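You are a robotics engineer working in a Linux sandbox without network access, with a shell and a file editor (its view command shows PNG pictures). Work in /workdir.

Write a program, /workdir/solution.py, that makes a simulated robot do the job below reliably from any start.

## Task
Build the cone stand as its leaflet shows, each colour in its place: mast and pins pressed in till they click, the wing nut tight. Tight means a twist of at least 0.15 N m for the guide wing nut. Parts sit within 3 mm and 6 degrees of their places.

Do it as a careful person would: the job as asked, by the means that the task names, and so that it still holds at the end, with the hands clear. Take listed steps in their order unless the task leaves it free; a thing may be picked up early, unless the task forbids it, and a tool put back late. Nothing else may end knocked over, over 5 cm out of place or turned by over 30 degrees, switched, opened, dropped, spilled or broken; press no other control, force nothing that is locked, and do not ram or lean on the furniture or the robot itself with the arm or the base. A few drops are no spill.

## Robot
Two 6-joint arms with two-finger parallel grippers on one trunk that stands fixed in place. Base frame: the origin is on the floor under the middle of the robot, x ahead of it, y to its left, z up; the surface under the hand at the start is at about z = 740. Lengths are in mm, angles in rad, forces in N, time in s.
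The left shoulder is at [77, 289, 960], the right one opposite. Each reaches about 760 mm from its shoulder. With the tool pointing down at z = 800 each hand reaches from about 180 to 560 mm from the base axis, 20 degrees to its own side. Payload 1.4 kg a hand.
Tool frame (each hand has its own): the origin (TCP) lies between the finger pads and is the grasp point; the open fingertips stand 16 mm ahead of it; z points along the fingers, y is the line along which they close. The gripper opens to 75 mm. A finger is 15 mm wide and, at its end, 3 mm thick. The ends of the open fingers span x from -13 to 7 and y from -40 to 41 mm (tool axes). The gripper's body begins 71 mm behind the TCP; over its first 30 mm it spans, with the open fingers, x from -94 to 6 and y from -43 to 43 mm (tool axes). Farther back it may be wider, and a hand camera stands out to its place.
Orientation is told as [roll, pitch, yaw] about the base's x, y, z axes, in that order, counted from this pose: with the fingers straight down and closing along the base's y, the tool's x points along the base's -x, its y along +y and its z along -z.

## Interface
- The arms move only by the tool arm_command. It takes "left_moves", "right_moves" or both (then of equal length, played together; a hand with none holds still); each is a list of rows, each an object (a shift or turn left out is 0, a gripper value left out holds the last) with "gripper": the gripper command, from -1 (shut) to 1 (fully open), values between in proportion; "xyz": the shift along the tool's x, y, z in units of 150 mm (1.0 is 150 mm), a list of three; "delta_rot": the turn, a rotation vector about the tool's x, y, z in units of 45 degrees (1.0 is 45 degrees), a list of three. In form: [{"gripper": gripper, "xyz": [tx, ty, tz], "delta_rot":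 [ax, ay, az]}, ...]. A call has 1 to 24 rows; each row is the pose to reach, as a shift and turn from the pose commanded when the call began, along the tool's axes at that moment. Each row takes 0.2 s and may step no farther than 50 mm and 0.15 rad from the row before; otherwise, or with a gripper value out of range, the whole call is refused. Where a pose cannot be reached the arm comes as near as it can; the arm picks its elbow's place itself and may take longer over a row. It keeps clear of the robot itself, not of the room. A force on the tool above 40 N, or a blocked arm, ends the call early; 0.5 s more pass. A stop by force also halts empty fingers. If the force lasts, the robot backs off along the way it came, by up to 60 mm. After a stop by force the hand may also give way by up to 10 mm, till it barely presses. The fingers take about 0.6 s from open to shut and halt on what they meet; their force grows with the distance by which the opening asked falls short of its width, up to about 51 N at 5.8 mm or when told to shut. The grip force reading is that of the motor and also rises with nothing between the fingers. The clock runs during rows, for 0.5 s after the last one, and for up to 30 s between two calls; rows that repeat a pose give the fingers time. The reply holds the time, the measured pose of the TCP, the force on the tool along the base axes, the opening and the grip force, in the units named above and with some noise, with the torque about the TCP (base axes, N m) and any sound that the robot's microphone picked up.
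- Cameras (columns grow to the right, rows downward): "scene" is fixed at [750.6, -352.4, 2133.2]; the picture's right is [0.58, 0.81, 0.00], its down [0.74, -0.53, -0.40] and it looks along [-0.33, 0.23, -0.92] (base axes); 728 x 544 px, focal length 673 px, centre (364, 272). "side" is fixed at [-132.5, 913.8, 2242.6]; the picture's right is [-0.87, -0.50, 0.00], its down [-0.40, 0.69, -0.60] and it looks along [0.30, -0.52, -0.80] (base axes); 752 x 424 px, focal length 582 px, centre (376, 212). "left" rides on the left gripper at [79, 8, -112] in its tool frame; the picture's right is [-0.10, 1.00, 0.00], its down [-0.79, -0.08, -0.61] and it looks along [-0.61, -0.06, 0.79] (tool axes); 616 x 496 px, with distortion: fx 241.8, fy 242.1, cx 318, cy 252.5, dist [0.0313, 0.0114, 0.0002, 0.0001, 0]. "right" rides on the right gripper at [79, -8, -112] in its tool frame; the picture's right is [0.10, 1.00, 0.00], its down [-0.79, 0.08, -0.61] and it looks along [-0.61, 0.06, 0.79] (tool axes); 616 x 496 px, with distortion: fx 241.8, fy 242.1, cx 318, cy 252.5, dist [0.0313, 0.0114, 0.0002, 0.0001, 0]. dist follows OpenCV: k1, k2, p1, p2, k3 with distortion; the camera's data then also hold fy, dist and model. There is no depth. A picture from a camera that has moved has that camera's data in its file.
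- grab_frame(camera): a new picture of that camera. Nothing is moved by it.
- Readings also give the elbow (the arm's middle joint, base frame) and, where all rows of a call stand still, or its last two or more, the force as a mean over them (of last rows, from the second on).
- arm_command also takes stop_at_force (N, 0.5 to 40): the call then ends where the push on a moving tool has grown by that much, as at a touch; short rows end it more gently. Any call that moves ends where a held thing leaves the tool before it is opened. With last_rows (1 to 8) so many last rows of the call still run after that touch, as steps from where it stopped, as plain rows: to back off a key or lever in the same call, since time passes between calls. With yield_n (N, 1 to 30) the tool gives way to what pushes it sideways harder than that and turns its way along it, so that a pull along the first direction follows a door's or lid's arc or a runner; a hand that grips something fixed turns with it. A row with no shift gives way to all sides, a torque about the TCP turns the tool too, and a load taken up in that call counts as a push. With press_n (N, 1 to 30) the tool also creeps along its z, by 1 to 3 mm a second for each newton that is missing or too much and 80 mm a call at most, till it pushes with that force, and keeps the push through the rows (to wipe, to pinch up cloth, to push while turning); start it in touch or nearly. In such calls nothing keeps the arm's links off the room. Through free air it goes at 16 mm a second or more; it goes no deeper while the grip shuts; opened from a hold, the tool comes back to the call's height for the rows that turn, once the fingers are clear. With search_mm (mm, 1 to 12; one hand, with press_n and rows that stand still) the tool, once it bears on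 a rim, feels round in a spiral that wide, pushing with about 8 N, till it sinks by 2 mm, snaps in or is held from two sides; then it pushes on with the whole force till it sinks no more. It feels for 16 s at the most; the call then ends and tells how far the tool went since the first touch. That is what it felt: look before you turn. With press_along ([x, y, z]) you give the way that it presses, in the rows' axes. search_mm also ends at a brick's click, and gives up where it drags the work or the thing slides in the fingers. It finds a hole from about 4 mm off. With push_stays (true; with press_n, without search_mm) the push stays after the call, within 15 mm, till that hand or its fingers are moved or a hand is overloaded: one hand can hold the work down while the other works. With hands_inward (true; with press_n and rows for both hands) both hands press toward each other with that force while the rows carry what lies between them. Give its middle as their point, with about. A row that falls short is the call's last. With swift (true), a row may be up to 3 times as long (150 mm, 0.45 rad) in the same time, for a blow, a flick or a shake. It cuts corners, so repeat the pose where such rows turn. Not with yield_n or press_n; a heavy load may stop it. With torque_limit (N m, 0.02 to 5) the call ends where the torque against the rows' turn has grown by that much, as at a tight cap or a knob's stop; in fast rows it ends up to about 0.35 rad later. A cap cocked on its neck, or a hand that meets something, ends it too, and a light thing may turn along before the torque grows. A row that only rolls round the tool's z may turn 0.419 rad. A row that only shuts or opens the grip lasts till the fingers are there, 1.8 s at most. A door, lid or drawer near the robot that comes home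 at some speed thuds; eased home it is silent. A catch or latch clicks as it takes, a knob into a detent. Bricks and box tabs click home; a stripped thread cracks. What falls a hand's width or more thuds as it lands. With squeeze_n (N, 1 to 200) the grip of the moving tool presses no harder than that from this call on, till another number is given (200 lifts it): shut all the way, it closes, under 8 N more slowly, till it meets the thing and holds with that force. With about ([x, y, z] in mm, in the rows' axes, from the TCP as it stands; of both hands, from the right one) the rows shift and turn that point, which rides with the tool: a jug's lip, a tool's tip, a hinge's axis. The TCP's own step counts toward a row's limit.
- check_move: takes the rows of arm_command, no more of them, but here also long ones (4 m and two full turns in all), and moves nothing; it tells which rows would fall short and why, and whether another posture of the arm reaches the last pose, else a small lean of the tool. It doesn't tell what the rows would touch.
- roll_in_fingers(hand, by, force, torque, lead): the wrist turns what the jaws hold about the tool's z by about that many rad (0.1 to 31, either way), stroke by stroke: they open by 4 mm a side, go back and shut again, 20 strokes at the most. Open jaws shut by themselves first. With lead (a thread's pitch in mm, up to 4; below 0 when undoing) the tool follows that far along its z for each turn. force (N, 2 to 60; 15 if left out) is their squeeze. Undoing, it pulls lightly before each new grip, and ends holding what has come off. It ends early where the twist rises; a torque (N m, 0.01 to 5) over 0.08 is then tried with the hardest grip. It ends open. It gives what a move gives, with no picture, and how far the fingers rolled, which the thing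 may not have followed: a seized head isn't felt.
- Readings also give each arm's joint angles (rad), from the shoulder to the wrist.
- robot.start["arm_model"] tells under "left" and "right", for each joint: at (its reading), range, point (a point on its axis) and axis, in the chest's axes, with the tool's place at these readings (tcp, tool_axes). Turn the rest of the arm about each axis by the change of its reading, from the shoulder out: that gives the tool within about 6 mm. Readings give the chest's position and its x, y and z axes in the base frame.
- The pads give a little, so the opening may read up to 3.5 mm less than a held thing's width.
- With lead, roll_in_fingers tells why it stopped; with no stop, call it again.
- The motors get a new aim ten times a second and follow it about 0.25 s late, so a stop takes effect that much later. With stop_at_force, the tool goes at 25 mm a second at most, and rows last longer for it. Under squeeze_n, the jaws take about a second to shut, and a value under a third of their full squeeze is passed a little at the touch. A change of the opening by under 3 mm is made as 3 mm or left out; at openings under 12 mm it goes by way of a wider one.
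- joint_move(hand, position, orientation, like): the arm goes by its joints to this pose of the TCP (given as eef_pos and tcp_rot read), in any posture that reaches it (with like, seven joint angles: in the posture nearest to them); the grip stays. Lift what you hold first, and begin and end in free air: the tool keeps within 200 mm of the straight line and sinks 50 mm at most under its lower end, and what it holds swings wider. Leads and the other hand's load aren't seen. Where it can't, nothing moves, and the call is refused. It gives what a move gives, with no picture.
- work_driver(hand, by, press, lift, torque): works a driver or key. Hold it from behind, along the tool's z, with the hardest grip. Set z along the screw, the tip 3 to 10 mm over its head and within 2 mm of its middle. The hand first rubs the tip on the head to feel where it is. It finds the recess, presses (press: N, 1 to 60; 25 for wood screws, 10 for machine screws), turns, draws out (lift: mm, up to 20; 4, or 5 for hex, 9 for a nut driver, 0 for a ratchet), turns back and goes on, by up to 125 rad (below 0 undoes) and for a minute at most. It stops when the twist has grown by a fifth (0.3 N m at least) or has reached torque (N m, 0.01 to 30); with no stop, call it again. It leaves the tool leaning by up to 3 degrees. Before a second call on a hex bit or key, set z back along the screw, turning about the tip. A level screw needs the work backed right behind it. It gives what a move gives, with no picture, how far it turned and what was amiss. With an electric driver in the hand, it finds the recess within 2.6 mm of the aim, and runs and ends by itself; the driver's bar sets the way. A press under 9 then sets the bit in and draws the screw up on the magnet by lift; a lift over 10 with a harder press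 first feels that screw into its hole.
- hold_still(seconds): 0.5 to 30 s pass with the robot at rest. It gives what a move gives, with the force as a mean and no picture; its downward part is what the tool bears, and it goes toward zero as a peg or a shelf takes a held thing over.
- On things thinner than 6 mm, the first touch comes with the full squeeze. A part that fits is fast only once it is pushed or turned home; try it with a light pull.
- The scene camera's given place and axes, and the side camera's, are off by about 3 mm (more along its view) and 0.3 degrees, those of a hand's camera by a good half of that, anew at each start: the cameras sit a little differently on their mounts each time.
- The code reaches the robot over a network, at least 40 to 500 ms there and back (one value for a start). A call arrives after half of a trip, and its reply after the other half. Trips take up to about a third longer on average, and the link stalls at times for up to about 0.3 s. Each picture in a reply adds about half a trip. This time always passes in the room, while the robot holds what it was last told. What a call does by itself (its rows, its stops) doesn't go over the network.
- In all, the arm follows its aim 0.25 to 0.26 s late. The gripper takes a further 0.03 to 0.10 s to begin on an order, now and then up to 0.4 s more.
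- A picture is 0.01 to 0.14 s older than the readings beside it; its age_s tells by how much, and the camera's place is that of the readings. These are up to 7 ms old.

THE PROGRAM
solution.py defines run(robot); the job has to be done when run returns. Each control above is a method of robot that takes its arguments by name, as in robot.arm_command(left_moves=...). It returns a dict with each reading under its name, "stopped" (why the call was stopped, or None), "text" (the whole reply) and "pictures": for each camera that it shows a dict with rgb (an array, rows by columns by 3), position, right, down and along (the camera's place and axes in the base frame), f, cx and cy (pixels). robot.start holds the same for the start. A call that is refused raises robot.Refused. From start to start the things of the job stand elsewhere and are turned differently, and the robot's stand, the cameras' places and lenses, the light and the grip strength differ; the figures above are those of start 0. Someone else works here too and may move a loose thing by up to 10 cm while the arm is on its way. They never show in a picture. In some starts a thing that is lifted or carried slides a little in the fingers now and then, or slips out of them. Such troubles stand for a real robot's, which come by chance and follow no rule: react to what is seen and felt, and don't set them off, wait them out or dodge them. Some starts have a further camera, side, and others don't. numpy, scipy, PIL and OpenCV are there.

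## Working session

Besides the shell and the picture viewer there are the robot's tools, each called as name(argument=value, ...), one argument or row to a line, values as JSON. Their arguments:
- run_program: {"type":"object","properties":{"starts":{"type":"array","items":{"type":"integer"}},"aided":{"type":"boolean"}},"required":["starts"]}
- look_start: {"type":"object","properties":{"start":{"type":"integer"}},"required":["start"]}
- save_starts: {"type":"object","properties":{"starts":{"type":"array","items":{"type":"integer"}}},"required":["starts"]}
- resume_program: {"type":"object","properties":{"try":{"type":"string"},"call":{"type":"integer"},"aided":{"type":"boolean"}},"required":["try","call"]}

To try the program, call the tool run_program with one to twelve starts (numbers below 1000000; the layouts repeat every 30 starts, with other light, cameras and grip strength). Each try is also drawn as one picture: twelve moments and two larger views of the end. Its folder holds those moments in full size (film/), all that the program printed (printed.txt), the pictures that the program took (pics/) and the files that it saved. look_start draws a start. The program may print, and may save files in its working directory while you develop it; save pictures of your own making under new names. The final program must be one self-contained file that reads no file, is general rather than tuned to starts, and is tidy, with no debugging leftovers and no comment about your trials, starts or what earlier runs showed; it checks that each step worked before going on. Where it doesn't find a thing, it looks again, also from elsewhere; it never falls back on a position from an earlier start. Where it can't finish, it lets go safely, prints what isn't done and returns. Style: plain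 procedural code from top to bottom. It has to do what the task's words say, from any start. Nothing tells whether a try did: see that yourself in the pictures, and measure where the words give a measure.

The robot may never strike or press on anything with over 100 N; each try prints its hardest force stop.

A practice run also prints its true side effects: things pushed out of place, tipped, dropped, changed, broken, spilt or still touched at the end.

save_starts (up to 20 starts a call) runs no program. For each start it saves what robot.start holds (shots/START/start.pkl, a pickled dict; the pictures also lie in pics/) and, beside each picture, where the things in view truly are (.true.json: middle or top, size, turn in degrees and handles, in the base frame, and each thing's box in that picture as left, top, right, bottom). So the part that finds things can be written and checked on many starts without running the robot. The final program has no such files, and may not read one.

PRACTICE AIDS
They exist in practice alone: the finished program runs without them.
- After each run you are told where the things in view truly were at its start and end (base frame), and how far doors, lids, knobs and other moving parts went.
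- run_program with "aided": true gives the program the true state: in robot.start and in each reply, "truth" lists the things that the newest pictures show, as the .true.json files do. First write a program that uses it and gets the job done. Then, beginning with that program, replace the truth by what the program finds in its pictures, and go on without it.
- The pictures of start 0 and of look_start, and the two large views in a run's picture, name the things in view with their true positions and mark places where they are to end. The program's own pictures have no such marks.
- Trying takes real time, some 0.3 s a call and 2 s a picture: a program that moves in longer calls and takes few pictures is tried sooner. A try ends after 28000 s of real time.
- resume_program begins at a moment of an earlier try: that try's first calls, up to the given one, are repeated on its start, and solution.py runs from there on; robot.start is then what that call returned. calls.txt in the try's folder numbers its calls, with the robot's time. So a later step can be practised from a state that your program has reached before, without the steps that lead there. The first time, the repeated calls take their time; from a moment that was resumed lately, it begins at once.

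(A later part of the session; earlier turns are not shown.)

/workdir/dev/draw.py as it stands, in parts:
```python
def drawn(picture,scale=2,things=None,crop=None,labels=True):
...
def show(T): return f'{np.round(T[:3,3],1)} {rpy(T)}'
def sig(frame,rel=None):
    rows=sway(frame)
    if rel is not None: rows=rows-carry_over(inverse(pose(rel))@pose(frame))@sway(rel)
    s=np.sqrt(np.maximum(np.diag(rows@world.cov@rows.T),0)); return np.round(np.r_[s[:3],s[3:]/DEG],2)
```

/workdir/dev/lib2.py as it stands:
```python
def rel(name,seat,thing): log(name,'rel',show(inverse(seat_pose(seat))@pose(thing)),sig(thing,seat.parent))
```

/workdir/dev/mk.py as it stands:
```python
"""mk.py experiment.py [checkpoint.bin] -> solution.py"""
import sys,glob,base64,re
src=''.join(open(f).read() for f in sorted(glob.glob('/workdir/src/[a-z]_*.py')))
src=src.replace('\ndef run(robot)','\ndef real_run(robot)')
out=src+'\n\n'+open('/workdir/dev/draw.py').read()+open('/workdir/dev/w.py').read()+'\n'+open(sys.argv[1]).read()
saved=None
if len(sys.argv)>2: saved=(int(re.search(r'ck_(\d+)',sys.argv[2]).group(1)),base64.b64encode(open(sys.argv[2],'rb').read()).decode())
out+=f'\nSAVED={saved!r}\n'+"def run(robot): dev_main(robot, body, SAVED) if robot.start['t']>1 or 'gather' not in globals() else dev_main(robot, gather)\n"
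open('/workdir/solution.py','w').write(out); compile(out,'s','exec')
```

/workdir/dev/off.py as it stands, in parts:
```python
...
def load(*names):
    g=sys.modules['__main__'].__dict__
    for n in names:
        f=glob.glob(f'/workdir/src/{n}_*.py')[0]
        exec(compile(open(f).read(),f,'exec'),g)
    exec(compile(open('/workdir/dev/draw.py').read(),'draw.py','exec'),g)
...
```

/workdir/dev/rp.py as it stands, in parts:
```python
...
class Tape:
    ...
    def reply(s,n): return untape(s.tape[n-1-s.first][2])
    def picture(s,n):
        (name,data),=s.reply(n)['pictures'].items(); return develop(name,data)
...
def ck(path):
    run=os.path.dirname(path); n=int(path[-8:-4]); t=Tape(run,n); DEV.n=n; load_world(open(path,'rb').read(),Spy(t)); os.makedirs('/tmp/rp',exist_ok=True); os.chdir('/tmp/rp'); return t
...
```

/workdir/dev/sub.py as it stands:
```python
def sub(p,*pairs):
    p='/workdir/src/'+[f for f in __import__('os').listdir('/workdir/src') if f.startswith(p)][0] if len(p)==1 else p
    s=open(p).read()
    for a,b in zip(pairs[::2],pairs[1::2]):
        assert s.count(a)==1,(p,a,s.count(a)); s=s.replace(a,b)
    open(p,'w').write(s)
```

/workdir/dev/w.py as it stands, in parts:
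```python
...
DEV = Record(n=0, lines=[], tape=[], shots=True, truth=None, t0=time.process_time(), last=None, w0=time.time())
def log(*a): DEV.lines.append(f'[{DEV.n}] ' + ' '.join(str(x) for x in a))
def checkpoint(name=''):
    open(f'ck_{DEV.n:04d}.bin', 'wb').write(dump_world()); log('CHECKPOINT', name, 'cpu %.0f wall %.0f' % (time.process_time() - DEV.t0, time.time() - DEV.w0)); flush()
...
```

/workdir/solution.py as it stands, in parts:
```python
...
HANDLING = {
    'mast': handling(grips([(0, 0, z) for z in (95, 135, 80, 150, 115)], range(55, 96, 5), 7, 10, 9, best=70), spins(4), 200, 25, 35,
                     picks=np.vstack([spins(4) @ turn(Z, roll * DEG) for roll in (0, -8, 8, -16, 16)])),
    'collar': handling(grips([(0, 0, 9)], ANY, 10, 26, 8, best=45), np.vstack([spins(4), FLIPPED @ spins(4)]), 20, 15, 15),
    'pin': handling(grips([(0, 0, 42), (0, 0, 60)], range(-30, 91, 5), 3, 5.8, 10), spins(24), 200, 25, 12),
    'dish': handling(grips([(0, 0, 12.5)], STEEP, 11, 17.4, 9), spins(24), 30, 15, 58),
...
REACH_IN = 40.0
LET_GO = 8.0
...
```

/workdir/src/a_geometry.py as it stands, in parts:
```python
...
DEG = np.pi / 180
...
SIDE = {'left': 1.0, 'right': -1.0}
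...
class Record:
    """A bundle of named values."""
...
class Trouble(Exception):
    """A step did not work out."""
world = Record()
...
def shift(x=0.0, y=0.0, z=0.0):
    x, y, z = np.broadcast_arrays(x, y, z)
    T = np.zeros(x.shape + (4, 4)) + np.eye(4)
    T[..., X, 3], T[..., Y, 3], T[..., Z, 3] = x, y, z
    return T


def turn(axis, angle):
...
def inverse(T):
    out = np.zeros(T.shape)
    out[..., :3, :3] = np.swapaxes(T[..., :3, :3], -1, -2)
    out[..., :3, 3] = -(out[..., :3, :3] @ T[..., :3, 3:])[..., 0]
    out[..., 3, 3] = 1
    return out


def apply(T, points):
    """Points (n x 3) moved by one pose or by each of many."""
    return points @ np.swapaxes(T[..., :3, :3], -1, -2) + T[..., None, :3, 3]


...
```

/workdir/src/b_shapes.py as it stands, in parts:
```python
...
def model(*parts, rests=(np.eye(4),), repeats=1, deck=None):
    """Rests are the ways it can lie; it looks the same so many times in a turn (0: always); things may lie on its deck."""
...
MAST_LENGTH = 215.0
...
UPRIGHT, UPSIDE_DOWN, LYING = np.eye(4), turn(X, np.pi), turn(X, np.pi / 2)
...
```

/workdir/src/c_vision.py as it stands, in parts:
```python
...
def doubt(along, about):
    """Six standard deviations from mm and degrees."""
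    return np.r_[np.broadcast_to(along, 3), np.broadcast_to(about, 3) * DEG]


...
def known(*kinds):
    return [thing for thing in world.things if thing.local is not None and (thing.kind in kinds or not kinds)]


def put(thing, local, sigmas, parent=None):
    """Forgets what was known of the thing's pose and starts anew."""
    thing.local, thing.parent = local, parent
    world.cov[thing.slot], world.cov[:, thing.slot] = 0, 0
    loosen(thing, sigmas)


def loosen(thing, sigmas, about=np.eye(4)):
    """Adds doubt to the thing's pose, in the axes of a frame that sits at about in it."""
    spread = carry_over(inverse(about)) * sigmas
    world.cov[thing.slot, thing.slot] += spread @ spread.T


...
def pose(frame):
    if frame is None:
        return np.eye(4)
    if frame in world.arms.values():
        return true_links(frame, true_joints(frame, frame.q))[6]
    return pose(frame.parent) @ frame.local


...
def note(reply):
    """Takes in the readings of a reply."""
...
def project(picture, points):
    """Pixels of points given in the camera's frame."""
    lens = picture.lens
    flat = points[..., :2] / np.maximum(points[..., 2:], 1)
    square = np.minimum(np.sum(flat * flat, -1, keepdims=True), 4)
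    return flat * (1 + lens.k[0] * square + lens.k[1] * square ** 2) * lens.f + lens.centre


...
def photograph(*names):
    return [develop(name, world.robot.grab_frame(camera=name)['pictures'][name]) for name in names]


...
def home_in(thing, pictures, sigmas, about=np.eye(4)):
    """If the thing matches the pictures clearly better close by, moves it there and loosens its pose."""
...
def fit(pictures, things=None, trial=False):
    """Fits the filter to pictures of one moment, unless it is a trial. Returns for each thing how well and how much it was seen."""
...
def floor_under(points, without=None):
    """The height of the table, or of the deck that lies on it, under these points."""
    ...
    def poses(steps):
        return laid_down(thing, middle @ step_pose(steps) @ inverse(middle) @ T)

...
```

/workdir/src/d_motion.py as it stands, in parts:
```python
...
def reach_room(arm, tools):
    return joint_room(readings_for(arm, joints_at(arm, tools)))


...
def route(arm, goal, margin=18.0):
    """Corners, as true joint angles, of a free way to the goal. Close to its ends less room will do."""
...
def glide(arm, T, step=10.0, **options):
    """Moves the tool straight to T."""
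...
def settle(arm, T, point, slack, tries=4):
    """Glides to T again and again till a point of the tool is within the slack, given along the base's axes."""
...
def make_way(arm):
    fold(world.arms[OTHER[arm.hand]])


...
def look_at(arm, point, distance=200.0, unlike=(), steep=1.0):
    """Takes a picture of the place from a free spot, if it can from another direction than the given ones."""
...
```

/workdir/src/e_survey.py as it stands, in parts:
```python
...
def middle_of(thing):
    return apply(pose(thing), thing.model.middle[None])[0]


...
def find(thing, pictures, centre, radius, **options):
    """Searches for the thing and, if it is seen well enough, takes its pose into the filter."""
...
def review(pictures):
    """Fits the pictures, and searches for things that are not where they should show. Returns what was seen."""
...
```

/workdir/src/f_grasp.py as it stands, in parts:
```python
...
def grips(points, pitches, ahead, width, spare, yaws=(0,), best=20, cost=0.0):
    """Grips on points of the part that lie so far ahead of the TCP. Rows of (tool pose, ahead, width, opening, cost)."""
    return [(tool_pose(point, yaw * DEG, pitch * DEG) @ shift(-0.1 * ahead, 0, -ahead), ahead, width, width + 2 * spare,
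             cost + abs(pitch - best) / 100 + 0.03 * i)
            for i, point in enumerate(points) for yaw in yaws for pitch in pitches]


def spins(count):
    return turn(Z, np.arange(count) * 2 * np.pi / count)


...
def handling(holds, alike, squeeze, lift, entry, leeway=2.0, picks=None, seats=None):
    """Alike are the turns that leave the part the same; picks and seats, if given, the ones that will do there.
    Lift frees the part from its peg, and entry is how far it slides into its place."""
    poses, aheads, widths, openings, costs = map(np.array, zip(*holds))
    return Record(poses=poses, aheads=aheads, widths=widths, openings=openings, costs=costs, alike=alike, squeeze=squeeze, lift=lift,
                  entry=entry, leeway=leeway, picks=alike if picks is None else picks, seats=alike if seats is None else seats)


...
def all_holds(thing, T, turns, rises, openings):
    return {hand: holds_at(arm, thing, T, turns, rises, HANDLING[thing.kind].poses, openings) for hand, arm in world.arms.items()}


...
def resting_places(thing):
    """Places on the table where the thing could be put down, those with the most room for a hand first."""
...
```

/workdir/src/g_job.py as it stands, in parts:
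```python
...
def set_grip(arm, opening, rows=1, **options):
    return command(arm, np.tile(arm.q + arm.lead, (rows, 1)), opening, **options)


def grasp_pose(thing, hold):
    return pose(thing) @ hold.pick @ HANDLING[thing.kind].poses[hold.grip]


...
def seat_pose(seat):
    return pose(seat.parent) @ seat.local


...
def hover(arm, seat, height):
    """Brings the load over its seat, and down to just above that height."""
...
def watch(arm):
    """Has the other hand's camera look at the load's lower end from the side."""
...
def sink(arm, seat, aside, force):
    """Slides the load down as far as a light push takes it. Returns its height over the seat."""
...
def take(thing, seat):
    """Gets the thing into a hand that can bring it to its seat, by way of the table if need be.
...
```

```bash
cd /workdir/dev && cat > nutset.py <<'E'
import re,glob
R='/workdir/runs/'
def replay(ckp,run,n):
    ck(ckp); t=Tape(run)
    for m in range(t.first+1,n+1):
        name,k,rep=t.tape[m-1-t.first]
        if name!='grab_frame': note(t.reply(m))
    p=t.picture(n); fit([p],[x for x in known() if x.kind!='nut']); return p
def crop(p,thing,half=36,scale=3,c=None):
    c=project(p,apply(inverse(p.pose),middle_of(thing)[None] if c is None else c[None]))[0].astype(int); im=drawn(p,scale,[thing],labels=False)
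    im=cv2.copyMakeBorder(im,*[half*scale]*4,cv2.BORDER_CONSTANT); return im[c[1]*scale:(c[1]+2*half)*scale,c[0]*scale:(c[0]+2*half)*scale]
def grid(ims,cols):
    ims=ims+[0*ims[0]]*(-len(ims)%cols); cv2.imwrite('/tmp/a.png',np.vstack([np.hstack(ims[i:i+cols]) for i in range(0,len(ims),cols)]))
SET=[('a',R+'026_start0/ck_0135.bin',R+'027_start0',140,(301,47,747)),('a',R+'026_start0/ck_0135.bin',R+'027_start0',142,(301,47,747)),('a',R+'026_start0/ck_0135.bin',None,135,(301,47,747)),
     ('b',R+'024_start0/ck_0114.bin',R+'025_start0',116,(508,-400,747)),('b',R+'024_start0/ck_0114.bin',R+'025_start0',118,(508,-400,747)),('b',R+'024_start0/ck_0114.bin',None,114,(508,-400,747))]
for d in sorted(glob.glob(R+'029_start*')):
    if not os.path.exists(d+'/tape.pkl'): continue
    L=open(d+'/log.txt').read(); cands=[np.array(c.split(),float) for c in re.findall(r'cand \S+ \[(.*?)\]',L)]
    for n,i in re.findall(r'\[(\d+)\] CHECKPOINT (?:look|more) (\d)',L): SET.append((d.split('start')[1]+'_'+i,f'{d}/ck_{int(n):04d}.bin',None,int(n),cands[int(i)]))
def get(e):
    name,c,r,n,centre=e
    p=replay(c,r,n) if r else ck(c).picture(n)
    nut,=[t for t in world.things if t.kind=='nut']; nut.local=None; return p,nut,np.array(centre,float)
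E
cat > t2.py <<'E'
import rp
exec(open('nutset.py').read()); ims=[]
for e in SET[6:]:
    p,nut,c=get(e); t0=time.time()
    ok=find(nut,[p],c,28,seeds=10); print(e[0],e[3],ok and show(pose(nut)),'%.1fs'%(time.time()-t0),DEV.lines[-1][-12:] if ok else '')
    if not ok: nut.local=shift(0,0,0)
    ims.append(crop(p,nut,c=None if ok else c))
grid(ims,6)
E
OMP_NUM_THREADS=1 python3 t2.py
```

```text
10_0 23 [ 317.5 -480.2  754.9] [ 88.    5.3 -67.1] 1.8s  nut:0.76/95
10_0 26 [ 320.2 -479.6  753.8] [ 90.8  -4.9 -70.3] 2.5s nut:0.67/155
10_0 28 [ 318.9 -480.3  755.2] [ 90.8   0.4 -66.5] 1.9s nut:0.70/138
2_0 22 [ 481.7 -437.1  755. ] [89.  -3.7 10.1] 1.8s  nut:0.74/85
2_0 24 [ 481.2 -438.   755. ] [90.8 -1.3 13.6] 1.8s nut:0.70/133
2_0 26 [ 482.1 -436.4  754.9] [89.9  0.1 10.5] 1.8s nut:0.68/110
22_0 23 [ 316.9 -232.   748.2] [ 99.9  -2.5 146.9] 1.5s nut:0.76/102
22_0 26 [ 316.3 -230.6  747. ] [ 87.5   8.4 143.4] 1.6s nut:0.78/122
22_0 28 [ 316.1 -231.2  746.9] [ 88.5  -0.4 146.1] 1.8s nut:0.66/105
25_0 25 [ 503.5 -203.2  766.4] [179.3   2.7  61.1] 2.3s  nut:0.38/75
25_0 27 [ 475.4 -226.7  754.9] [ 90.7  14.6 143.7] 2.8s  nut:0.68/24
25_0 30 False 1.7s 
25_1 33 [ 337.4 -424.5  746.4] [ 89.7  -0.5 -69.2] 2.3s nut:0.81/103
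25_1 36 [ 341.1 -420.2  749.2] [109.4   1.9 -64.9] 1.7s nut:0.62/117
25_1 39 [ 339.5 -421.4  747. ] [ 89.5   1.4 -69.4] 1.5s nut:0.74/124
3_0 22 [ 269.8 -539.3  747. ] [  90.3   -3.9 -104.3] 1.0s  nut:0.82/96
3_0 25 [ 264.  -529.2  747.2] [91.1 18.  11. ] 1.1s nut:0.38/113
3_0 28 [ 254.3 -534.3  758.4] [180.    0.   56.3] 1.2s nut:0.24/129
6_0 23 [ 348.6 -333.4  746.3] [ 91.8  14.2 114.8] 1.1s  nut:0.71/86
6_0 25 [ 346.5 -331.3  757.2] [177.2   1.8  26.6] 1.6s  nut:0.45/95
6_0 27 [ 348.2 -331.4  747.4] [ 89.5   1.7 114.9] 1.2s nut:0.74/124
7_0 24 [ 240.  -458.3  747.4] [ 91.6  -7.2 168. ] 1.5s nut:0.64/106
7_0 26 [ 240.2 -456.7  747.3] [ 90.3  -3.6 166.1] 1.4s nut:0.63/149
7_0 29 [ 255.9 -465.4  746.2] [  88.5   15.8 -145.7] 1.7s nut:0.35/113
9_0 25 [ 238.3 -304.1  750.2] [ 94.9  19.9 174.4] 1.8s  nut:0.81/81
9_0 27 [ 237.3 -305.2  747.7] [ 89.1  16.6 170.4] 1.8s  nut:0.82/88
```

View /tmp/a.png

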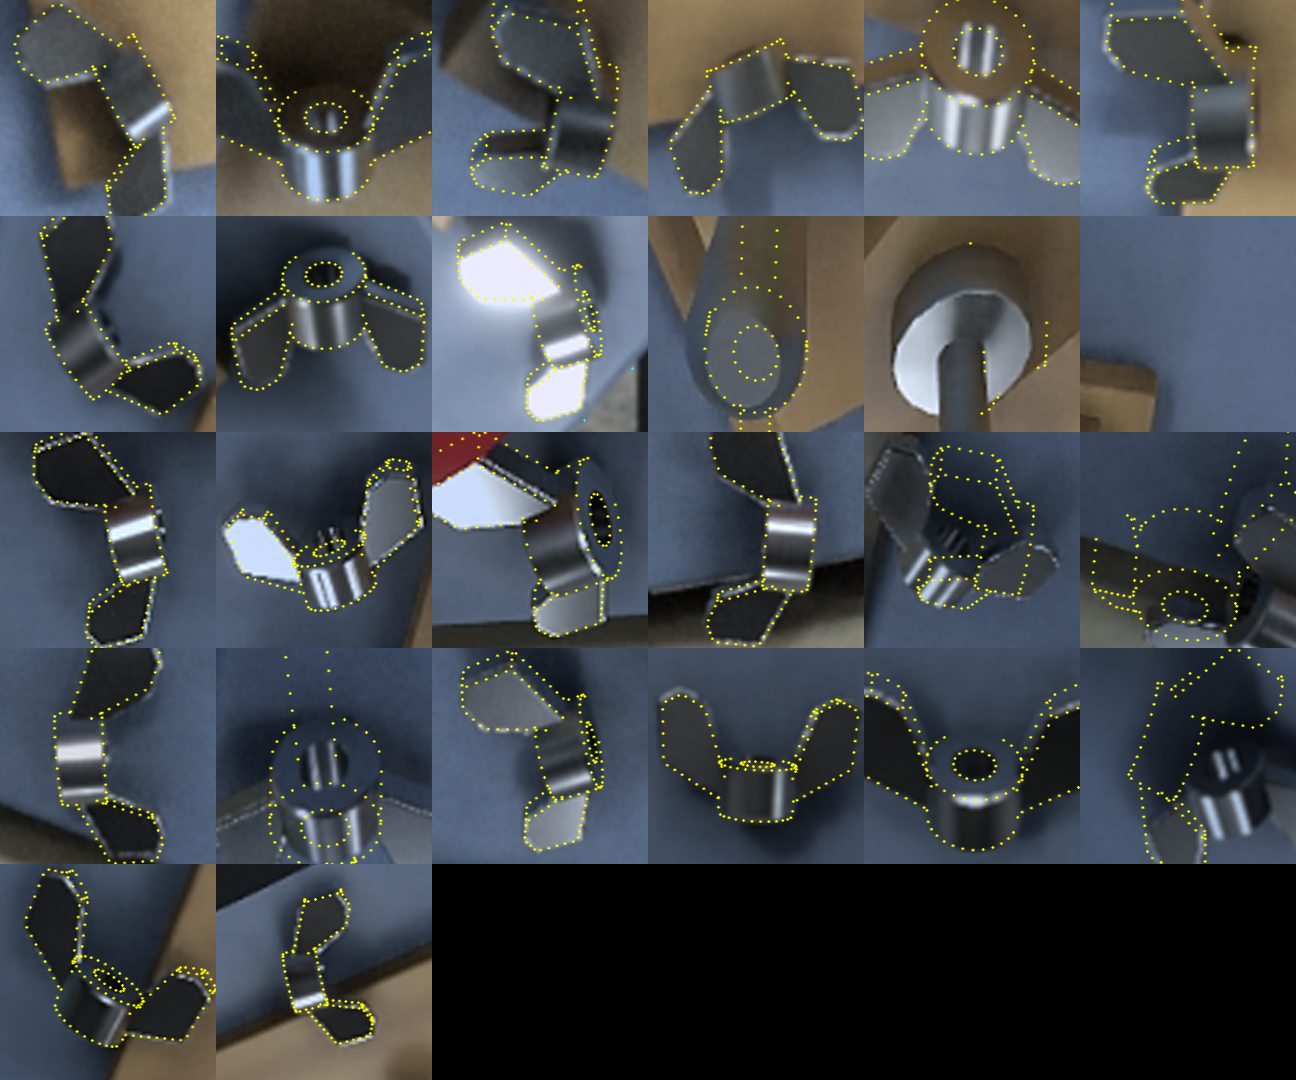

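```bash
cd /workdir/dev && cat > t2.py <<'E'
import rp
exec(open('nutset.py').read()); ims=[]; done=set()
for e in SET[6:]:
    if e[0] in done or e[0]=='25_0': continue
    done.add(e[0]); p,nut,c=get(e); t=Tape(os.path.dirname(e[1]))
    find(nut,[p],c,28,seeds=10); print(e[0],show(pose(nut)),DEV.lines[-1][-12:]); ims.append(crop(p,nut,45,2)); k=0
    loosen(nut,doubt(0.5,(6,0,6)),shift(z=5))
    for m in range(e[3]+1,len(t.tape)+1):
        name,_,rep=t.tape[m-1]
        if isinstance(rep,str): break
        if name!='grab_frame': note(t.reply(m)); continue
        p=t.picture(m); fit([p],[x for x in known() if x is not nut]); q0=fit([p],[nut],trial=True).get(nut,(0,0))[0]
        if k==0: home_in(nut,[p],doubt(1.2,(10,3,9)),shift(z=5))
        fit([p],[nut]); k+=1
        print('     %.2f'%q0,show(pose(nut)),sig(nut,world.arms['right'].tool),DEV.lines[-1][-12:],DEV.lines[-2][-60:] if k==1 else ''); ims.append(crop(p,nut,45,2))
    ims+=[0*ims[0]]*(-len(ims)%3)
grid(ims,6)
E
OMP_NUM_THREADS=1 python3 t2.py
```

```text
10_0 [ 317.5 -480.2  754.9] [ 88.    5.3 -67.1]  nut:0.76/95
     0.66 [ 319.4 -479.5  754.6] [ 90.   -0.6 -66.4] [0.31 0.8  0.63 1.32 0.97 1.26] nut:0.67/155 ome nut 0.43 gain 0.19 [ 0.51 -0.43 -0.46 -8.16  1.99  1.13]
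     0.71 [ 320.4 -480.4  755.6] [ 90.5  -0.1 -66.2] [0.41 0.35 0.22 0.85 0.65 0.82] nut:0.71/127 
2_0 [ 481.7 -437.1  755. ] [89.  -3.7 10.1]  nut:0.74/85
     0.68 [ 481.1 -437.8  755.4] [90.8 -1.  13.3] [0.26 0.63 0.71 1.17 0.9  0.9 ] nut:0.71/133 ome nut 0.69 gain 0.17 [-0.7   0.42  0.47  1.32  2.33 -4.17]
     0.67 [ 481.  -437.1  755.8] [91.2 -0.5 12.7] [0.42 0.39 0.24 0.78 0.64 0.68] nut:0.67/103 
22_0 [ 316.9 -232.   748.2] [ 99.9  -2.5 146.9] nut:0.76/102
     0.79 [ 316.1 -231.1  747.5] [ 87.8   4.  145.4] [0.25 0.99 0.68 1.6  0.95 1.62] nut:0.80/129 t 0.60 gain 0.37 [  0.64   0.46   0.4  -13.6   -1.42  -7.6 ]
     0.68 [ 316.3 -231.3  747. ] [ 88.8   2.3 145.9] [0.39 0.5  0.27 1.02 0.68 1.12] nut:0.68/124 
25_1 [ 337.4 -424.5  746.4] [ 89.7  -0.5 -69.2] nut:0.81/103
     0.76 [ 338.5 -421.   748. ] [ 89.6  -1.5 -69.8] [0.33 0.93 0.58 1.7  0.96 1.57] nut:0.74/149 ome nut 0.44 gain 0.32 [-1.85  2.4  -1.9   8.96  0.54 -1.67]
     0.74 [ 339.5 -421.   747.5] [ 89.4   0.5 -69. ] [0.4  0.42 0.3  0.88 0.58 0.76] nut:0.74/126 
3_0 [ 269.8 -539.3  747. ] [  90.3   -3.9 -104.3]  nut:0.82/96
     0.70 [ 273.3 -540.9  746.3] [  90.2   -2.6 -105. ] [0.49 1.   0.63 1.71 0.86 1.54] nut:0.71/138 ome nut 0.41 gain 0.08 [-0.5   0.49 -0.96 12.71 -2.26 -0.96]
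     0.72 [ 272.6 -541.3  747.8] [  89.3   -0.9 -104.3] [0.44 0.44 0.33 0.93 0.64 0.96] nut:0.72/129 
6_0 [ 348.6 -333.4  746.3] [ 91.8  14.2 114.8]  nut:0.71/86
     0.80 [ 348.4 -331.8  746.9] [ 90.8   1.5 114.5] [0.31 0.95 0.73 1.27 0.94 0.94] nut:0.80/123 ome nut 0.40 gain 0.27 [ 0.85  0.68  1.2  -0.5  -0.23 -2.83]
     0.74 [ 347.7 -331.3  747.6] [ 90.3   1.5 114.6] [0.42 0.57 0.27 0.93 0.68 0.76] nut:0.74/124 
7_0 [ 240.  -458.3  747.4] [ 91.6  -7.2 168. ] nut:0.64/106
     0.63 [ 241.5 -457.2  747.4] [ 91.   -0.9 167.9] [0.25 0.99 0.56 1.39 0.8  1.44] nut:0.63/149 ome nut 0.72 gain 0.29 [-0.82  0.21  1.23 12.75 -0.91 -7.08]
     0.64 [ 245.5 -454.5  747.5] [ 90.   -0.1 168.3] [0.28 0.62 0.46 1.06 0.47 0.74] nut:0.64/129 
9_0 [ 238.3 -304.1  750.2] [ 94.9  19.9 174.4]  nut:0.81/81
     0.83 [ 237.8 -305.6  748.9] [ 92.3  14.5 173.7] [0.51 1.52 0.3  3.14 0.93 2.89]  nut:0.81/89 ome nut 0.59 gain 0.26 [ 0.59 -0.72 -1.53  0.85  0.46  6.19]
```

View /tmp/a.png

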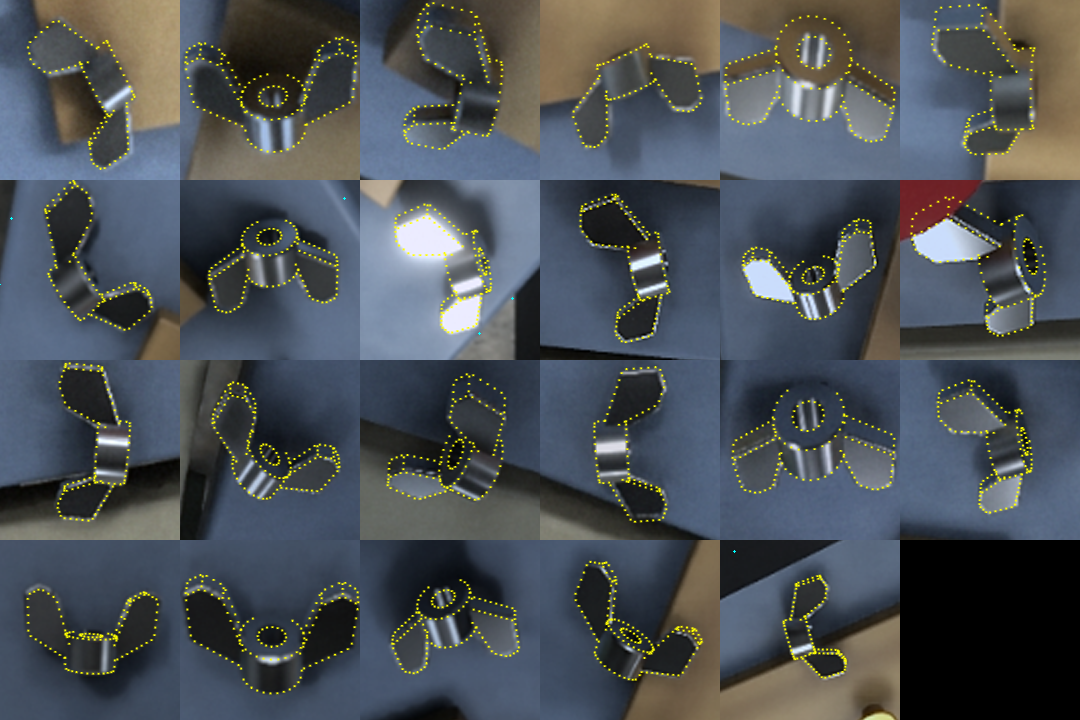

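```bash
cd /workdir/dev && cat > e1.py <<'E'
from sub import sub
sub('e','''def survey():''','''def nearest_arm(point):
    return world.arms['left' if point[Y] > 0 else 'right']


def examine(thing, point, radius):
    """Searches for a small thing from close above. A second picture, from the side, confirms it and tells how it leans."""
    arm = nearest_arm(point)
    thing.local = None
    make_way(arm)
    above = look_at(arm, point, max(150, 2.2 * radius))
    if not above:
        return False
    review([above])
    if not find(thing, [above], point, radius, seeds=10):
        return False
    middle = shift(*thing.model.middle)
    loosen(thing, doubt(0.5, 5), middle)
    aslant = look_at(arm, middle_of(thing), 135, [above.direction], steep=0.8) or above
    fit([aslant], [other for other in known() if other is not thing])
    home_in(thing, [aslant], doubt(1.2, 8), middle)
    quality, amount = fit([aslant], [thing]).get(thing, (0, 0))
    if quality < 0.5 or amount < 40:
        thing.local = None
    return thing.local is not None


def survey():''',"'nut': 0.4","'nut': 0.35")
sub('f','''def handling(holds, alike, squeeze, lift, entry, leeway=2.0, picks=None, seats=None):
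    """Alike are the turns that leave the part the same; picks and seats, if given, the ones that will do there.
    Lift frees the part from its peg, and entry is how far it slides into its place."""''','''def handling(holds, alike, squeeze, lift, entry, leeway=2.0, dip=0.0, picks=None, seats=None):
    """Alike are the turns that leave the part the same; picks and seats, if given, the ones that will do there.
    Lift frees the part from its peg, and entry is how far it slides into its place. Where the floor lets them,
    the fingers dip so much deeper."""''','leeway=leeway, picks','leeway=leeway, dip=dip, picks',
'''    'nut': handling([grip for ahead, spare, cost in ((10, 6, 0), (12.5, 6, 0.3), (13.5, 3, 0.6))
                     for grip in grips([(0, 0, 11)], range(-90, 161, 10), ahead, 34.7, spare, (90,), 30, cost)],
                    spins(2), 30, 15, 5, picks=rolled(spins(2)), seats=spins(24)),''',
'''    'nut': handling([grip for ahead, spare, cost in ((12, 6, 0), (15.5, 4, 0.5))
                     for grip in grips([(0, 0, 12)], range(-90, 161, 10), ahead, 34.7, spare, (90,), 30, cost)],
                    spins(2), 30, 15, 5, dip=5.0, seats=spins(24)),''',
'''def rolled(turns):
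    """Shutting fingers roll a part a little till its faces meet them."""
    return np.vstack([turns @ turn(Z, roll * DEG) for roll in (0, -8, 8, -16, 16)])


''','','picks=rolled(spins(4))),','picks=np.vstack([spins(4) @ turn(Z, roll * DEG) for roll in (0, -8, 8, -16, 16)])),')
sub('g','''    settle(arm, grasp_pose(thing, hold), np.zeros(3), np.array([1.8, 1.8, how.leeway]))
''','''    settle(arm, grasp_pose(thing, hold), np.zeros(3), np.array([1.8, 1.8, how.leeway]))
    if how.dip:
        tips = apply(grasp_pose(thing, hold), np.array([(x, y * opening / 2, 16) for x in (-3, 6) for y in (-1, 1)]))
        depth = min(np.min(tips[:, Z] - floor_under(tips)) + 1.0, how.dip)
        glide(arm, grasp_pose(thing, hold) @ shift(z=depth), 3, touching=True)
''','''    set_grip(arm, 0, squeeze_n=how.squeeze)
    arm.load = thing
''','''    set_grip(arm, 0, squeeze_n=how.squeeze)
    if not -4 < arm.opening - arm.width < 2.5:
        set_grip(arm, opening)
        glide(arm, planned @ shift(z=-REACH_IN), 7)
        raise Trouble(f'the fingers missed the {thing.kind}')
    arm.load = thing
''','''    if not find(thing, photograph(arm.hand), middle_of(thing), 25):
        thing.local = None
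''','''    if not examine(thing, middle_of(thing), 30):
        raise Trouble(f'the {thing.kind} is not where it was put down')
''')
E
python3 e1.py; cat lib2.py > x11.py && cat >> x11.py <<'E'
def body(robot):
    mast,=known('mast'); nut,=known('nut'); how=HANDLING['nut']
    log('examine',examine(nut,middle_of(nut),30),show(pose(nut))); checkpoint('examined')
    seat=Record(parent=mast,local=shift(z=MAST_LENGTH+14))
    _all=all_holds; P=np.tile(np.arange(-90,161,10),2)
    def restricted(thing,T,turns,rises,openings):
        h=_all(thing,T,turns,rises,openings)
        if T[2,3]>900:
            for x in h.values(): x.costs[(P<30)|(P>90)]=np.inf
        return h
    globals()['all_holds']=restricted
    _ph=present_hold
    globals()['present_hold']=lambda arm,T,*a: None if T[2,3]>900 and not 25*DEG<np.arccos(-inverse(arm.load.local)[2,2])*np.sign(-inverse(arm.load.local)[2,0])<100*DEG else _ph(arm,T,*a)
    arm,seat=take(nut,seat); hover(arm,seat,8); checkpoint('above nut')
    sink(arm,seat,(0,0),3); watch(arm); rel('watch',seat,nut)
    yaws=np.arange(-180,181,10); tools=seat_pose(seat)@turn(Z,yaws*DEG)@shift(z=5)@inverse(nut.local); log('range',yaws[reach_room(arm,tools)>0.02])
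E
cat > t1.py <<'E'
import rp
t=ck('/workdir/runs/026_start0/ck_0135.bin')
exec(open('/workdir/dev/x11.py').read())
nut,=known('nut'); put(nut,shift(298.3,52,746.9)@turn(Z,42.3*DEG)@turn(Y,16*DEG)@LYING,doubt((1,1,.5),2)); examine=lambda *a:0
try: body(None)
except Done: pass
out()
E
OMP_NUM_THREADS=1 python3 t1.py && python3 mk.py x11.py ../runs/026_start0/ck_0135.bin
```

```text
Traceback (most recent call last):
  File "/workdir/dev/t1.py", line 5, in <module>
    try: body(None)
         ~~~~^^^^^^
  File "<string>", line 15, in body
  File "/workdir/src/g_job.py", line 181, in take
    hold = plan_pick(thing, there)
  File "/workdir/src/f_grasp.py", line 140, in plan_pick
    return best_hold(thing, here, there) or plan_stop(thing, lambda T, holds: best_hold(thing, here, holds), there)[0]
                                            ~~~~~~~~~^^^^^^^^^^^^^^^^^^^^^^^^^^^^^^^^^^^^^^^^^^^^^^^^^^^^^^^^^^^^^^
  File "/workdir/src/f_grasp.py", line 132, in plan_stop
    raise Trouble(f'no way to take the {thing.kind} to its place')
Trouble: no way to take the nut to its place
```

```bash
cd /workdir/dev && cat > e1.py <<'E'
from sub import sub
sub('f','''Lift frees the part from its peg, and entry is how far it slides into its place. Where the floor lets them,
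    the fingers dip so much deeper."""''','''Lift frees the part from its peg, and entry is how far it slides into its place. A flat part is gripped
    with the fingertips on the floor, which may keep them as much as dip short of the grip."""''',
'''    'nut': handling([grip for ahead, spare, cost in ((12, 6, 0), (15.5, 4, 0.5))
                     for grip in grips([(0, 0, 12)], range(-90, 161, 10), ahead, 34.7, spare, (90,), 30, cost)],
                    spins(2), 30, 15, 5, dip=5.0, seats=spins(24)),''',
'''    'nut': handling([grip for spare, cost in ((6, 0), (3.5, 0.5))
                     for grip in grips([(0, 0, 12)], range(-90, 161, 10), 9, 34.7, spare, (90,), 30, cost)],
                    spins(2), 30, 15, 5, dip=9.0, seats=spins(24)),''',
'''def holds_at(''','''def off_floor(thing, T, tools, openings):
    """The tool poses, raised where the fingertips would be lower than the underside of the thing at T."""
    tips = apply(tools, np.array([(-3, 0, 16), (6, 0, 16)]))[..., Z].min(-1) - abs(tools[..., Z, Y]) * (openings / 2 + 3.4)
    return shift(z=np.clip(apply(T, thing.model.skin)[:, Z].min() + 0.8 - tips, 0, HANDLING[thing.kind].dip)) @ tools


def holds_at(''','''    tools = (T @ turns[:, None] @ poses).reshape(-1, 4, 4)
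    way =''','''    openings = np.tile(openings, len(turns))
    tools = off_floor(thing, T, (T @ turns[:, None] @ poses).reshape(-1, 4, 4), openings)
    way =''','''    openings, slopes = np.tile(openings, len(turns)), abs(tools[:, Z, Y])
    room = reach_room(arm, way).min(0)
''','''    room, slopes = reach_room(arm, way).min(0), abs(tools[:, Z, Y])
''')
sub('g','''    return pose(thing) @ hold.pick @ HANDLING[thing.kind].poses[hold.grip]
''','''    how = HANDLING[thing.kind]
    return off_floor(thing, pose(thing), pose(thing) @ hold.pick @ how.poses[hold.grip], how.openings[hold.grip])
''','''        tips = apply(grasp_pose(thing, hold), np.array([(x, y * opening / 2, 16) for x in (-3, 6) for y in (-1, 1)]))
        depth = min(np.min(tips[:, Z] - floor_under(tips)) + 1.0, how.dip)
        glide(arm, grasp_pose(thing, hold) @ shift(z=depth), 3, touching=True)
''','''        glide(arm, shift(z=-2) @ grasp_pose(thing, hold), 3, touching=True)
''')
E
python3 e1.py; OMP_NUM_THREADS=1 python3 t1.py && python3 mk.py x11.py ../runs/026_start0/ck_0135.bin
```

```text
Traceback (most recent call last):
  File "/workdir/dev/t1.py", line 5, in <module>
    try: body(None)
         ~~~~^^^^^^
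  File "<string>", line 15, in body
  File "/workdir/src/g_job.py", line 182, in take
    pick_up(thing, hold)
    ~~~~~~~^^^^^^^^^^^^^
  File "/workdir/src/g_job.py", line 32, in pick_up
    travel(arm, joints_at(arm, planned @ shift(z=-REACH_IN)), opening)
    ~~~~~~^^^^^^^^^^^^^^^^^^^^^^^^^^^^^^^^^^^^^^^^^^^^^^^^^^^^^^^^^^^^
  File "/workdir/src/d_motion.py", line 184, in travel
    raise Trouble(f'no free way for the {arm.hand} arm')
Trouble: no free way for the right arm
```

```bash
cd /workdir/dev && cat > e1.py <<'E'
from sub import sub
sub('d','''    for _ in range(3):
        corners = None if np.isnan(goal).any() else route(arm, goal)
        if corners is None:''','''    for _ in range(3):
        corners = None if np.isnan(goal).any() else route(arm, goal) or route(arm, goal, 12) or route(arm, goal, 7)
        if corners is None:''')
E
python3 e1.py; sed -i 's/^except Done: pass/except (Done,Trouble) as e: print(e)/' t1.py; time OMP_NUM_THREADS=1 python3 t1.py && python3 mk.py x11.py ../runs/026_start0/ck_0135.bin
```

```text
tape ends/diverges at 136 arm_command

[135] examine 0 [298.3  52.  746.9] [90.  16.  42.3]
[135] CHECKPOINT examined cpu 0 wall 0
[135] PLAN nut right 1 3.3 [308.7  44.3 764.3] [163.8   9.6 -50.5]
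real	0m3.393s
user	0m3.322s
sys	0m0.068s
```

resume_program(
  try="026_start0",
  call=135,
)

```text
start 0: the program ran to its end; ended at 379 s after 35 calls; force stops 0; side effects: none; picture: runs/030_start0/film.png
truly, at the start (base frame, mm): stand base middle [431.0, -78.0, 762.0], turned -87.0 degrees; cone dish middle [235.0, 117.0, 748.0], turned 106.0 degrees; felt pad middle [313.0, -329.0, 760.0], turned 175.0 degrees; cone holder middle [568.0, -363.0, 765.0], turned -36.0 degrees; topstitch cone middle [370.0, 242.0, 798.0], turned -61.0 degrees; cone dish middle [352.0, 139.0, 748.0], turned -178.0 degrees; felt pad middle [307.0, -401.0, 760.0], turned 175.0 degrees; cone holder middle [205.0, -298.0, 773.0], turned -157.0 degrees; topstitch cone middle [570.0, 265.0, 798.0], turned -121.0 degrees; cone dish middle [471.0, 130.0, 748.0], turned 180.0 degrees; felt pad middle [300.0, -472.0, 760.0], turned 175.0 degrees; cone holder middle [201.0, -472.0, 773.0], turned 108.0 degrees; topstitch cone middle [231.0, 228.0, 798.0], turned 128.0 degrees; mast collar middle [264.0, -235.0, 747.0], turned -93.0 degrees; thread guide middle [289.0, -95.0, 758.0], turned -90.0 degrees; brass washer middle [227.0, -393.0, 758.0], turned 175.0 degrees
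truly, at the end (base frame, mm): stand base middle [431.0, -78.0, 762.0], turned -87.0 degrees; cone dish middle [235.0, 117.0, 748.0], turned 106.0 degrees; felt pad middle [313.0, -329.0, 760.0], turned 175.0 degrees; cone holder middle [568.0, -363.0, 765.0], turned -36.0 degrees; topstitch cone middle [370.0, 242.0, 798.0], turned -61.0 degrees; cone dish middle [352.0, 139.0, 748.0], turned -178.0 degrees; felt pad middle [307.0, -401.0, 760.0], turned 175.0 degrees; cone holder middle [205.0, -298.0, 773.0], turned -157.0 degrees; topstitch cone middle [570.0, 265.0, 798.0], turned -121.0 degrees; cone dish middle [471.0, 130.0, 748.0], turned 180.0 degrees; felt pad middle [300.0, -472.0, 760.0], turned 175.0 degrees; cone holder middle [201.0, -472.0, 773.0], turned 108.0 degrees; topstitch cone middle [231.0, 228.0, 798.0], turned 128.0 degrees; mast collar middle [264.0, -235.0, 747.0], turned -93.0 degrees; thread guide middle [440.0, -77.0, 970.0], turned -87.0 degrees; brass washer middle [475.0, -76.0, 981.0], turned -87.0 degrees
main
    body(spy)
    ~~~~^^^^^
  File "solution.py", line 1968, in body
    arm,seat=take(nut,seat); hover(arm,seat,8); checkpoint('above nut')
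             ~~~~^^^^^^^^^^
  File "solution.py", line 1857, in take
    hold = plan_pick(thing, there)
  File "solution.py", line 1677, in plan_pick
    return best_hold(thing, here, there) or plan_stop(thing, lambda T, holds: best_hold(thing, here, holds), there)[0]
                                            ~~~~~~~~~^^^^^^^^^^^^^^^^^^^^^^^^^^^^^^^^^^^^^^^^^^^^^^^^^^^^^^^^^^^^^^
  File "solution.py", line 1669, in plan_stop
    raise Trouble(f'no way to take the {thing.kind} to its place')
<run_path>.Trouble: no way to take the nut to its place
```

```bash
cd /workdir && cat runs/030_start0/log.txt | grep -v "  off" | cut -c1-170 | head -90; ls runs/030_start0 | tr '\n' ' '
```

```text
[136]     r 15  t 294.9 [214.6, 39.4, 971.2] F [1.0, 5.1, 1.1] M [-0.06, -0.03, -0.04] w 42.6 0.0
[137]     r 14  t 298.5 [197.8, -65.7, 1147.3] F [0.2, 2.7, 4.6] M [-0.02, 0.02, -0.06] w 42.6 0.0
[138]     r 14  t 302.0 [311.9, -396.1, 1145.0] F [-2.3, -0.1, -5.8] M [0.04, -0.05, 0.02] w 42.6 0.1
[139]     l 14  t 305.8 [364.2, 156.8, 979.3] F [3.1, -0.7, 2.6] M [0.04, -0.01, 0.05] w 29.4 0.0
[140]     l 13  t 309.1 [273.1, 11.2, 796.2] F [-1.8, 2.5, 0.8] M [-0.03, 0.04, 0.01] w 29.4 0.1
[141]   fit left 
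[141]   fit left nut:0.80/88
[142]     l 15  t 315.9 [329.5, 22.3, 799.5] F [2.8, -3.7, -1.5] M [0.05, 0.04, -0.06] w 29.4 0.1
[143]   fit left base:0.85/260 boar:0.85/110 rack:0.81/447 hold:0.90/7 hold:0.80/90 hold:0.83/33 dish:0.83/28 dish:0.87/71 coll:0.78/58 pin:0.74/40 pin:0.83/43 pin:0.77/2
[143]   home nut 0.75 gain 0.29 [ 0.14  0.44 -0.44  2.46 -2.45 -8.94]
[143]   fit left nut:0.76/128
[143] examine True [298.5  52.1 747.1] [91.5 17.  41.8]
[143] CHECKPOINT examined cpu 4 wall 29
[143] PLAN nut right 1 3.4 [309.   44.2 764.2] [162.6  10.9 -51.6]
[144]     l 12  t 321.3 [355.3, 101.4, 989.9] F [-2.4, -1.1, -2.8] M [-0.05, -0.05, 0.05] w 29.4 0.1
[145]     l 12  t 324.4 [297.2, 393.4, 1133.5] F [0.8, -2.3, -2.7] M [0.04, -0.05, 0.07] w 29.4 0.0
[146]     r 19  t 330.2 [328.5, -87.3, 1010.9] F [-4.1, -2.1, -3.2] M [-0.03, -0.03, -0.04] w 46.5 0.1
[147]     r 19  t 335.0 [323.7, 55.8, 805.0] F [-5.0, -5.8, 0.1] M [0.07, -0.01, -0.06] w 46.5 0.1
[148]   fit right nut:0.71/114
[148] moved [-0.2  0.1  0.2] [ 0.4 -0.4 -0.8] [0.22 0.35 0.29 1.18 0.71 0.69]
[149]     r 4  t 337.0 [311.6, 54.2, 782.8] F [5.2, 5.1, -0.2] M [-0.07, -0.02, 0.03] w 46.5 0.0
[150]   fit right nut:0.72/124
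[150] moved [-0.   0.   0.2] [ 0.4 -0.8 -0.9] [0.18 0.33 0.25 1.07 0.57 0.59]
[151]     r 3  t 338.8 [305.0, 53.1, 770.1] F [4.0, 4.6, 0.2] M [-0.01, 0.04, 0.06] w 46.5 0.0
[152]     r 2  t 339.9 [304.0, 53.2, 769.6] F [-0.7, -1.4, 1.1] M [0.02, 0.02, 0.01] w 46.5 0.0
[153]     r 3  t 341.2 [304.3, 52.3, 765.9] F [-1.3, -3.3, 4.1] M [0.07, -0.04, 0.03] w 46.5 0.1
[153] off [ 0.2 -0.3  1.7] [-0.1  0.1 -0.1]
[154]     r 1 {'squeeze_n': 30} t 342.5 [304.9, 53.0, 765.7] F [-3.9, -4.8, 0.6] M [0.1, -0.01, 0.02] w 34.6 29.7
[155]     r 5  t 344.2 [303.8, 49.8, 777.7] F [-0.5, -2.2, -1.3] M [0.06, 0.05, 0.01] w 34.6 30.4
[156]   fit right nut:0.76/131
[156] in hand [ 1.7 -0.1  6.7] [ 0.2 -0.2 -0.2] [0.21 0.49 0.41 1.05 0.7  0.6 ]
[156] STOP [290.   39.2 747.1] [90.  0.  0.]
[157]     r 13  t 349.0 [286.8, 35.7, 787.4] F [2.3, 3.5, -0.8] M [-0.05, 0.03, 0.05] w 34.6 30.1
[158]   fit right nut:0.75/133
[158] in hand [ 1.6 -0.1  6.8] [ 0.4  0.  -0.3] [0.18 0.51 0.43 0.97 0.62 0.56]
[159]     r 5  t 351.2 [288.7, 31.6, 774.5] F [0.1, 0.3, 1.4] M [-0.01, 0.01, 0.05] w 34.6 29.8
[160]     r 4  t 352.7 [288.5, 32.6, 768.0] F [0.7, -0.4, 2.8] M [-0.01, 0.03, 0.05] w 34.6 30.2
[161]     r 3  t 354.1 [288.3, 33.0, 768.4] F [1.2, 0.7, 0.1] M [-0.02, 0.03, 0.02] w 34.6 29.7
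[162]     r 1  t 355.5 [288.2, 33.0, 768.4] F [1.9, 1.5, -0.4] M [-0.03, 0.01, 0.0] w 42.4 0.1
[163]     r 7  t 357.8 [288.6, 25.3, 805.9] F [-0.6, -0.4, -1.9] M [0.06, 0.0, -0.05] w 42.4 0.0
[164]     r 14  t 361.5 [359.7, -103.2, 1027.8] F [1.2, 2.3, 0.8] M [-0.07, 0.01, 0.04] w 42.4 0.0
[165]     r 14  t 365.1 [313.4, -396.3, 1145.5] F [1.8, 0.8, 3.0] M [-0.02, 0.08, 0.04] w 42.4 0.0
[166]     l 14  t 368.9 [379.1, 167.8, 1013.7] F [-4.9, 3.0, -3.5] M [0.0, 0.02, 0.04] w 29.4 0.1
[167]     l 14  t 372.4 [271.7, -11.1, 801.0] F [1.0, -0.7, 1.2] M [0.06, -0.03, 0.04] w 29.4 0.0
[168]   fit left pin:0.53/94
[168]   fit left nut:0.57/122
[169]     l 10  t 378.1 [307.2, 2.3, 800.3] F [2.3, -3.0, -0.5] M [0.06, 0.0, -0.03] w 29.4 0.0
[170]   fit left base:0.85/325 boar:0.81/95 rack:0.84/454 mast:0.78/86 guid:0.55/56 hold:0.82/66 hold:0.87/24 coll:0.85/45 pin:0.87/44 pin:0.88/48 pad:0.70/19 pad:0.81/47
[170]   home nut 0.45 gain 0.29 [-0.21  0.57 -0.23 19.79  4.61 -1.16]
[170]   fit left nut:0.69/126
[170] lies [292.4  33.2 750.5] [109.7   7.3   2.3]
[170] Traceback (most recent call last):
  File "solution.py", line 1945, in dev_main
    body(spy)
    ~~~~^^^^^
  File "solution.py", line 1968, in body
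    arm,seat=take(nut,seat); hover(arm,seat,8); checkpoint('above nut')
             ~~~~^^^^^^^^^^
  File "solution.py", line 1857, in take
    hold = plan_pick(thing, there)
  File "solution.py", line 1677, in plan_pick
    return best_hold(thing, here, there) or plan_stop(thing, lambda T, holds: best_hold(thing, here, holds), there)[0]
                                            ~~~~~~~~~^^^^^^^^^^^^^^^^^^^^^^^^^^^^^^^^^^^^^^^^^^^^^^^^^^^^^^^^^^^^^^
  File "solution.py", line 1669, in plan_stop
    raise Trouble(f'no way to take the {thing.kind} to its place')
<run_path>.Trouble: no way to take the nut to its place

[170] CHECKPOINT end cpu 15 wall 111
calls.txt ck_0143.bin ck_0170.bin film film.png log.txt o0141_left.jpg o0143_left.jpg o0148_right.jpg o0150_right.jpg o0156_right.jpg o0158_right.jpg o0168_left.jpg o0170_left.jpg pics printed.txt solution.py tape.pkl 
```

```bash
cd /workdir/dev && cat > t1.py <<'E'
import rp
t=ck('/workdir/runs/030_start0/ck_0170.bin')
mast,=known('mast'); nut,=known('nut'); how=HANDLING['nut']
there = all_holds(nut, pose(mast)@shift(z=229), how.seats, (3,18), how.widths + LET_GO)
P=np.arange(-90,161,10)
def pr(n,h):
    print(n,[(hand,P[np.isfinite(h[hand].costs.reshape(2,-1).min(0))].tolist()) for hand in SIDE])
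pr('there',there)
pr('here',all_holds(nut,pose(nut),how.picks,(15,),how.openings))
for i,T in enumerate(resting_places(nut)):
    if i%12 in(0,4,6,8,10) and i<60: pr(show(T),all_holds(nut,T,how.picks,(25,),how.openings))
E
OMP_NUM_THREADS=1 python3 t1.py | cut -c1-190
```

```text
there [('left', [-60, 40, 50, 60, 70, 80, 90, 100]), ('right', [-80, -70, -60, -50, -40, -30, -20, 20, 30, 40, 50, 60, 70, 80, 90])]
here [('left', []), ('right', [])]
[260.  30. 740.] [0. 0. 0.] [('left', [-20, -10, 0, 10, 20, 30]), ('right', [-10, 0, 10, 20, 30, 40])]
[260.   39.2 747.1] [90.  0.  0.] [('left', [70, 80, 90, 100, 110, 120]), ('right', [-90, -80, -70, -60, -50])]
[250.8  30.  747.1] [90.  0. 90.] [('left', []), ('right', [])]
[260.   20.8 747.1] [ 90.   0. 180.] [('left', [-90, -80, -70]), ('right', [80, 90, 100, 110, 120, 130])]
[269.2  30.  747.1] [ 90.   0. -90.] [('left', []), ('right', [])]
[455. 255. 740.] [0. 0. 0.] [('left', [-30, -20, 20, 30]), ('right', [])]
[455.  264.2 747.1] [90.  0.  0.] [('left', [-70, -60, 60, 70, 80]), ('right', [])]
[445.8 255.  747.1] [90.  0. 90.] [('left', []), ('right', [])]
[455.  245.8 747.1] [ 90.   0. 180.] [('left', [110, 120]), ('right', [])]
[464.2 255.  747.1] [ 90.   0. -90.] [('left', []), ('right', [])]
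[ 320. -255.  740.] [0. 0. 0.] [('left', []), ('right', [-20, -10, 0, 10, 20, 30, 40])]
[ 320.  -245.8  747.1] [90.  0.  0.] [('left', []), ('right', [-70, -60, -50, 70, 80, 90, 100])]
[ 310.8 -255.   747.1] [90.  0. 90.] [('left', []), ('right', [70, 80, 90, 100, 110])]
[ 320.  -264.2  747.1] [ 90.   0. 180.] [('left', []), ('right', [-90, -80, 110, 120, 130])]
[ 329.2 -255.   747.1] [ 90.   0. -90.] [('left', []), ('right', [-90, -80, -70])]
[ 470. -270.  740.] [0. 0. 0.] [('left', []), ('right', [-10, 20, 30])]
[ 470.  -260.8  747.1] [90.  0.  0.] [('left', []), ('right', [110, 120])]
[ 460.8 -270.   747.1] [90.  0. 90.] [('left', []), ('right', [100, 110, 120, 130])]
[ 470.  -279.2  747.1] [ 90.   0. 180.] [('left', []), ('right', [-70, -60, 80])]
[ 479.2 -270.   747.1] [ 90.   0. -90.] [('left', []), ('right', [-80, -70, -60, -50])]
[ 605. -465.  740.] [0. 0. 0.] [('left', []), ('right', [])]
[ 605.  -455.8  747.1] [90.  0.  0.] [('left', []), ('right', [])]
[ 595.8 -465.   747.1] [90.  0. 90.] [('left', []), ('right', [])]
[ 605.  -474.2  747.1] [ 90.   0. 180.] [('left', []), ('right', [])]
[ 614.2 -465.   747.1] [ 90.   0. -90.] [('left', []), ('right', [])]
```

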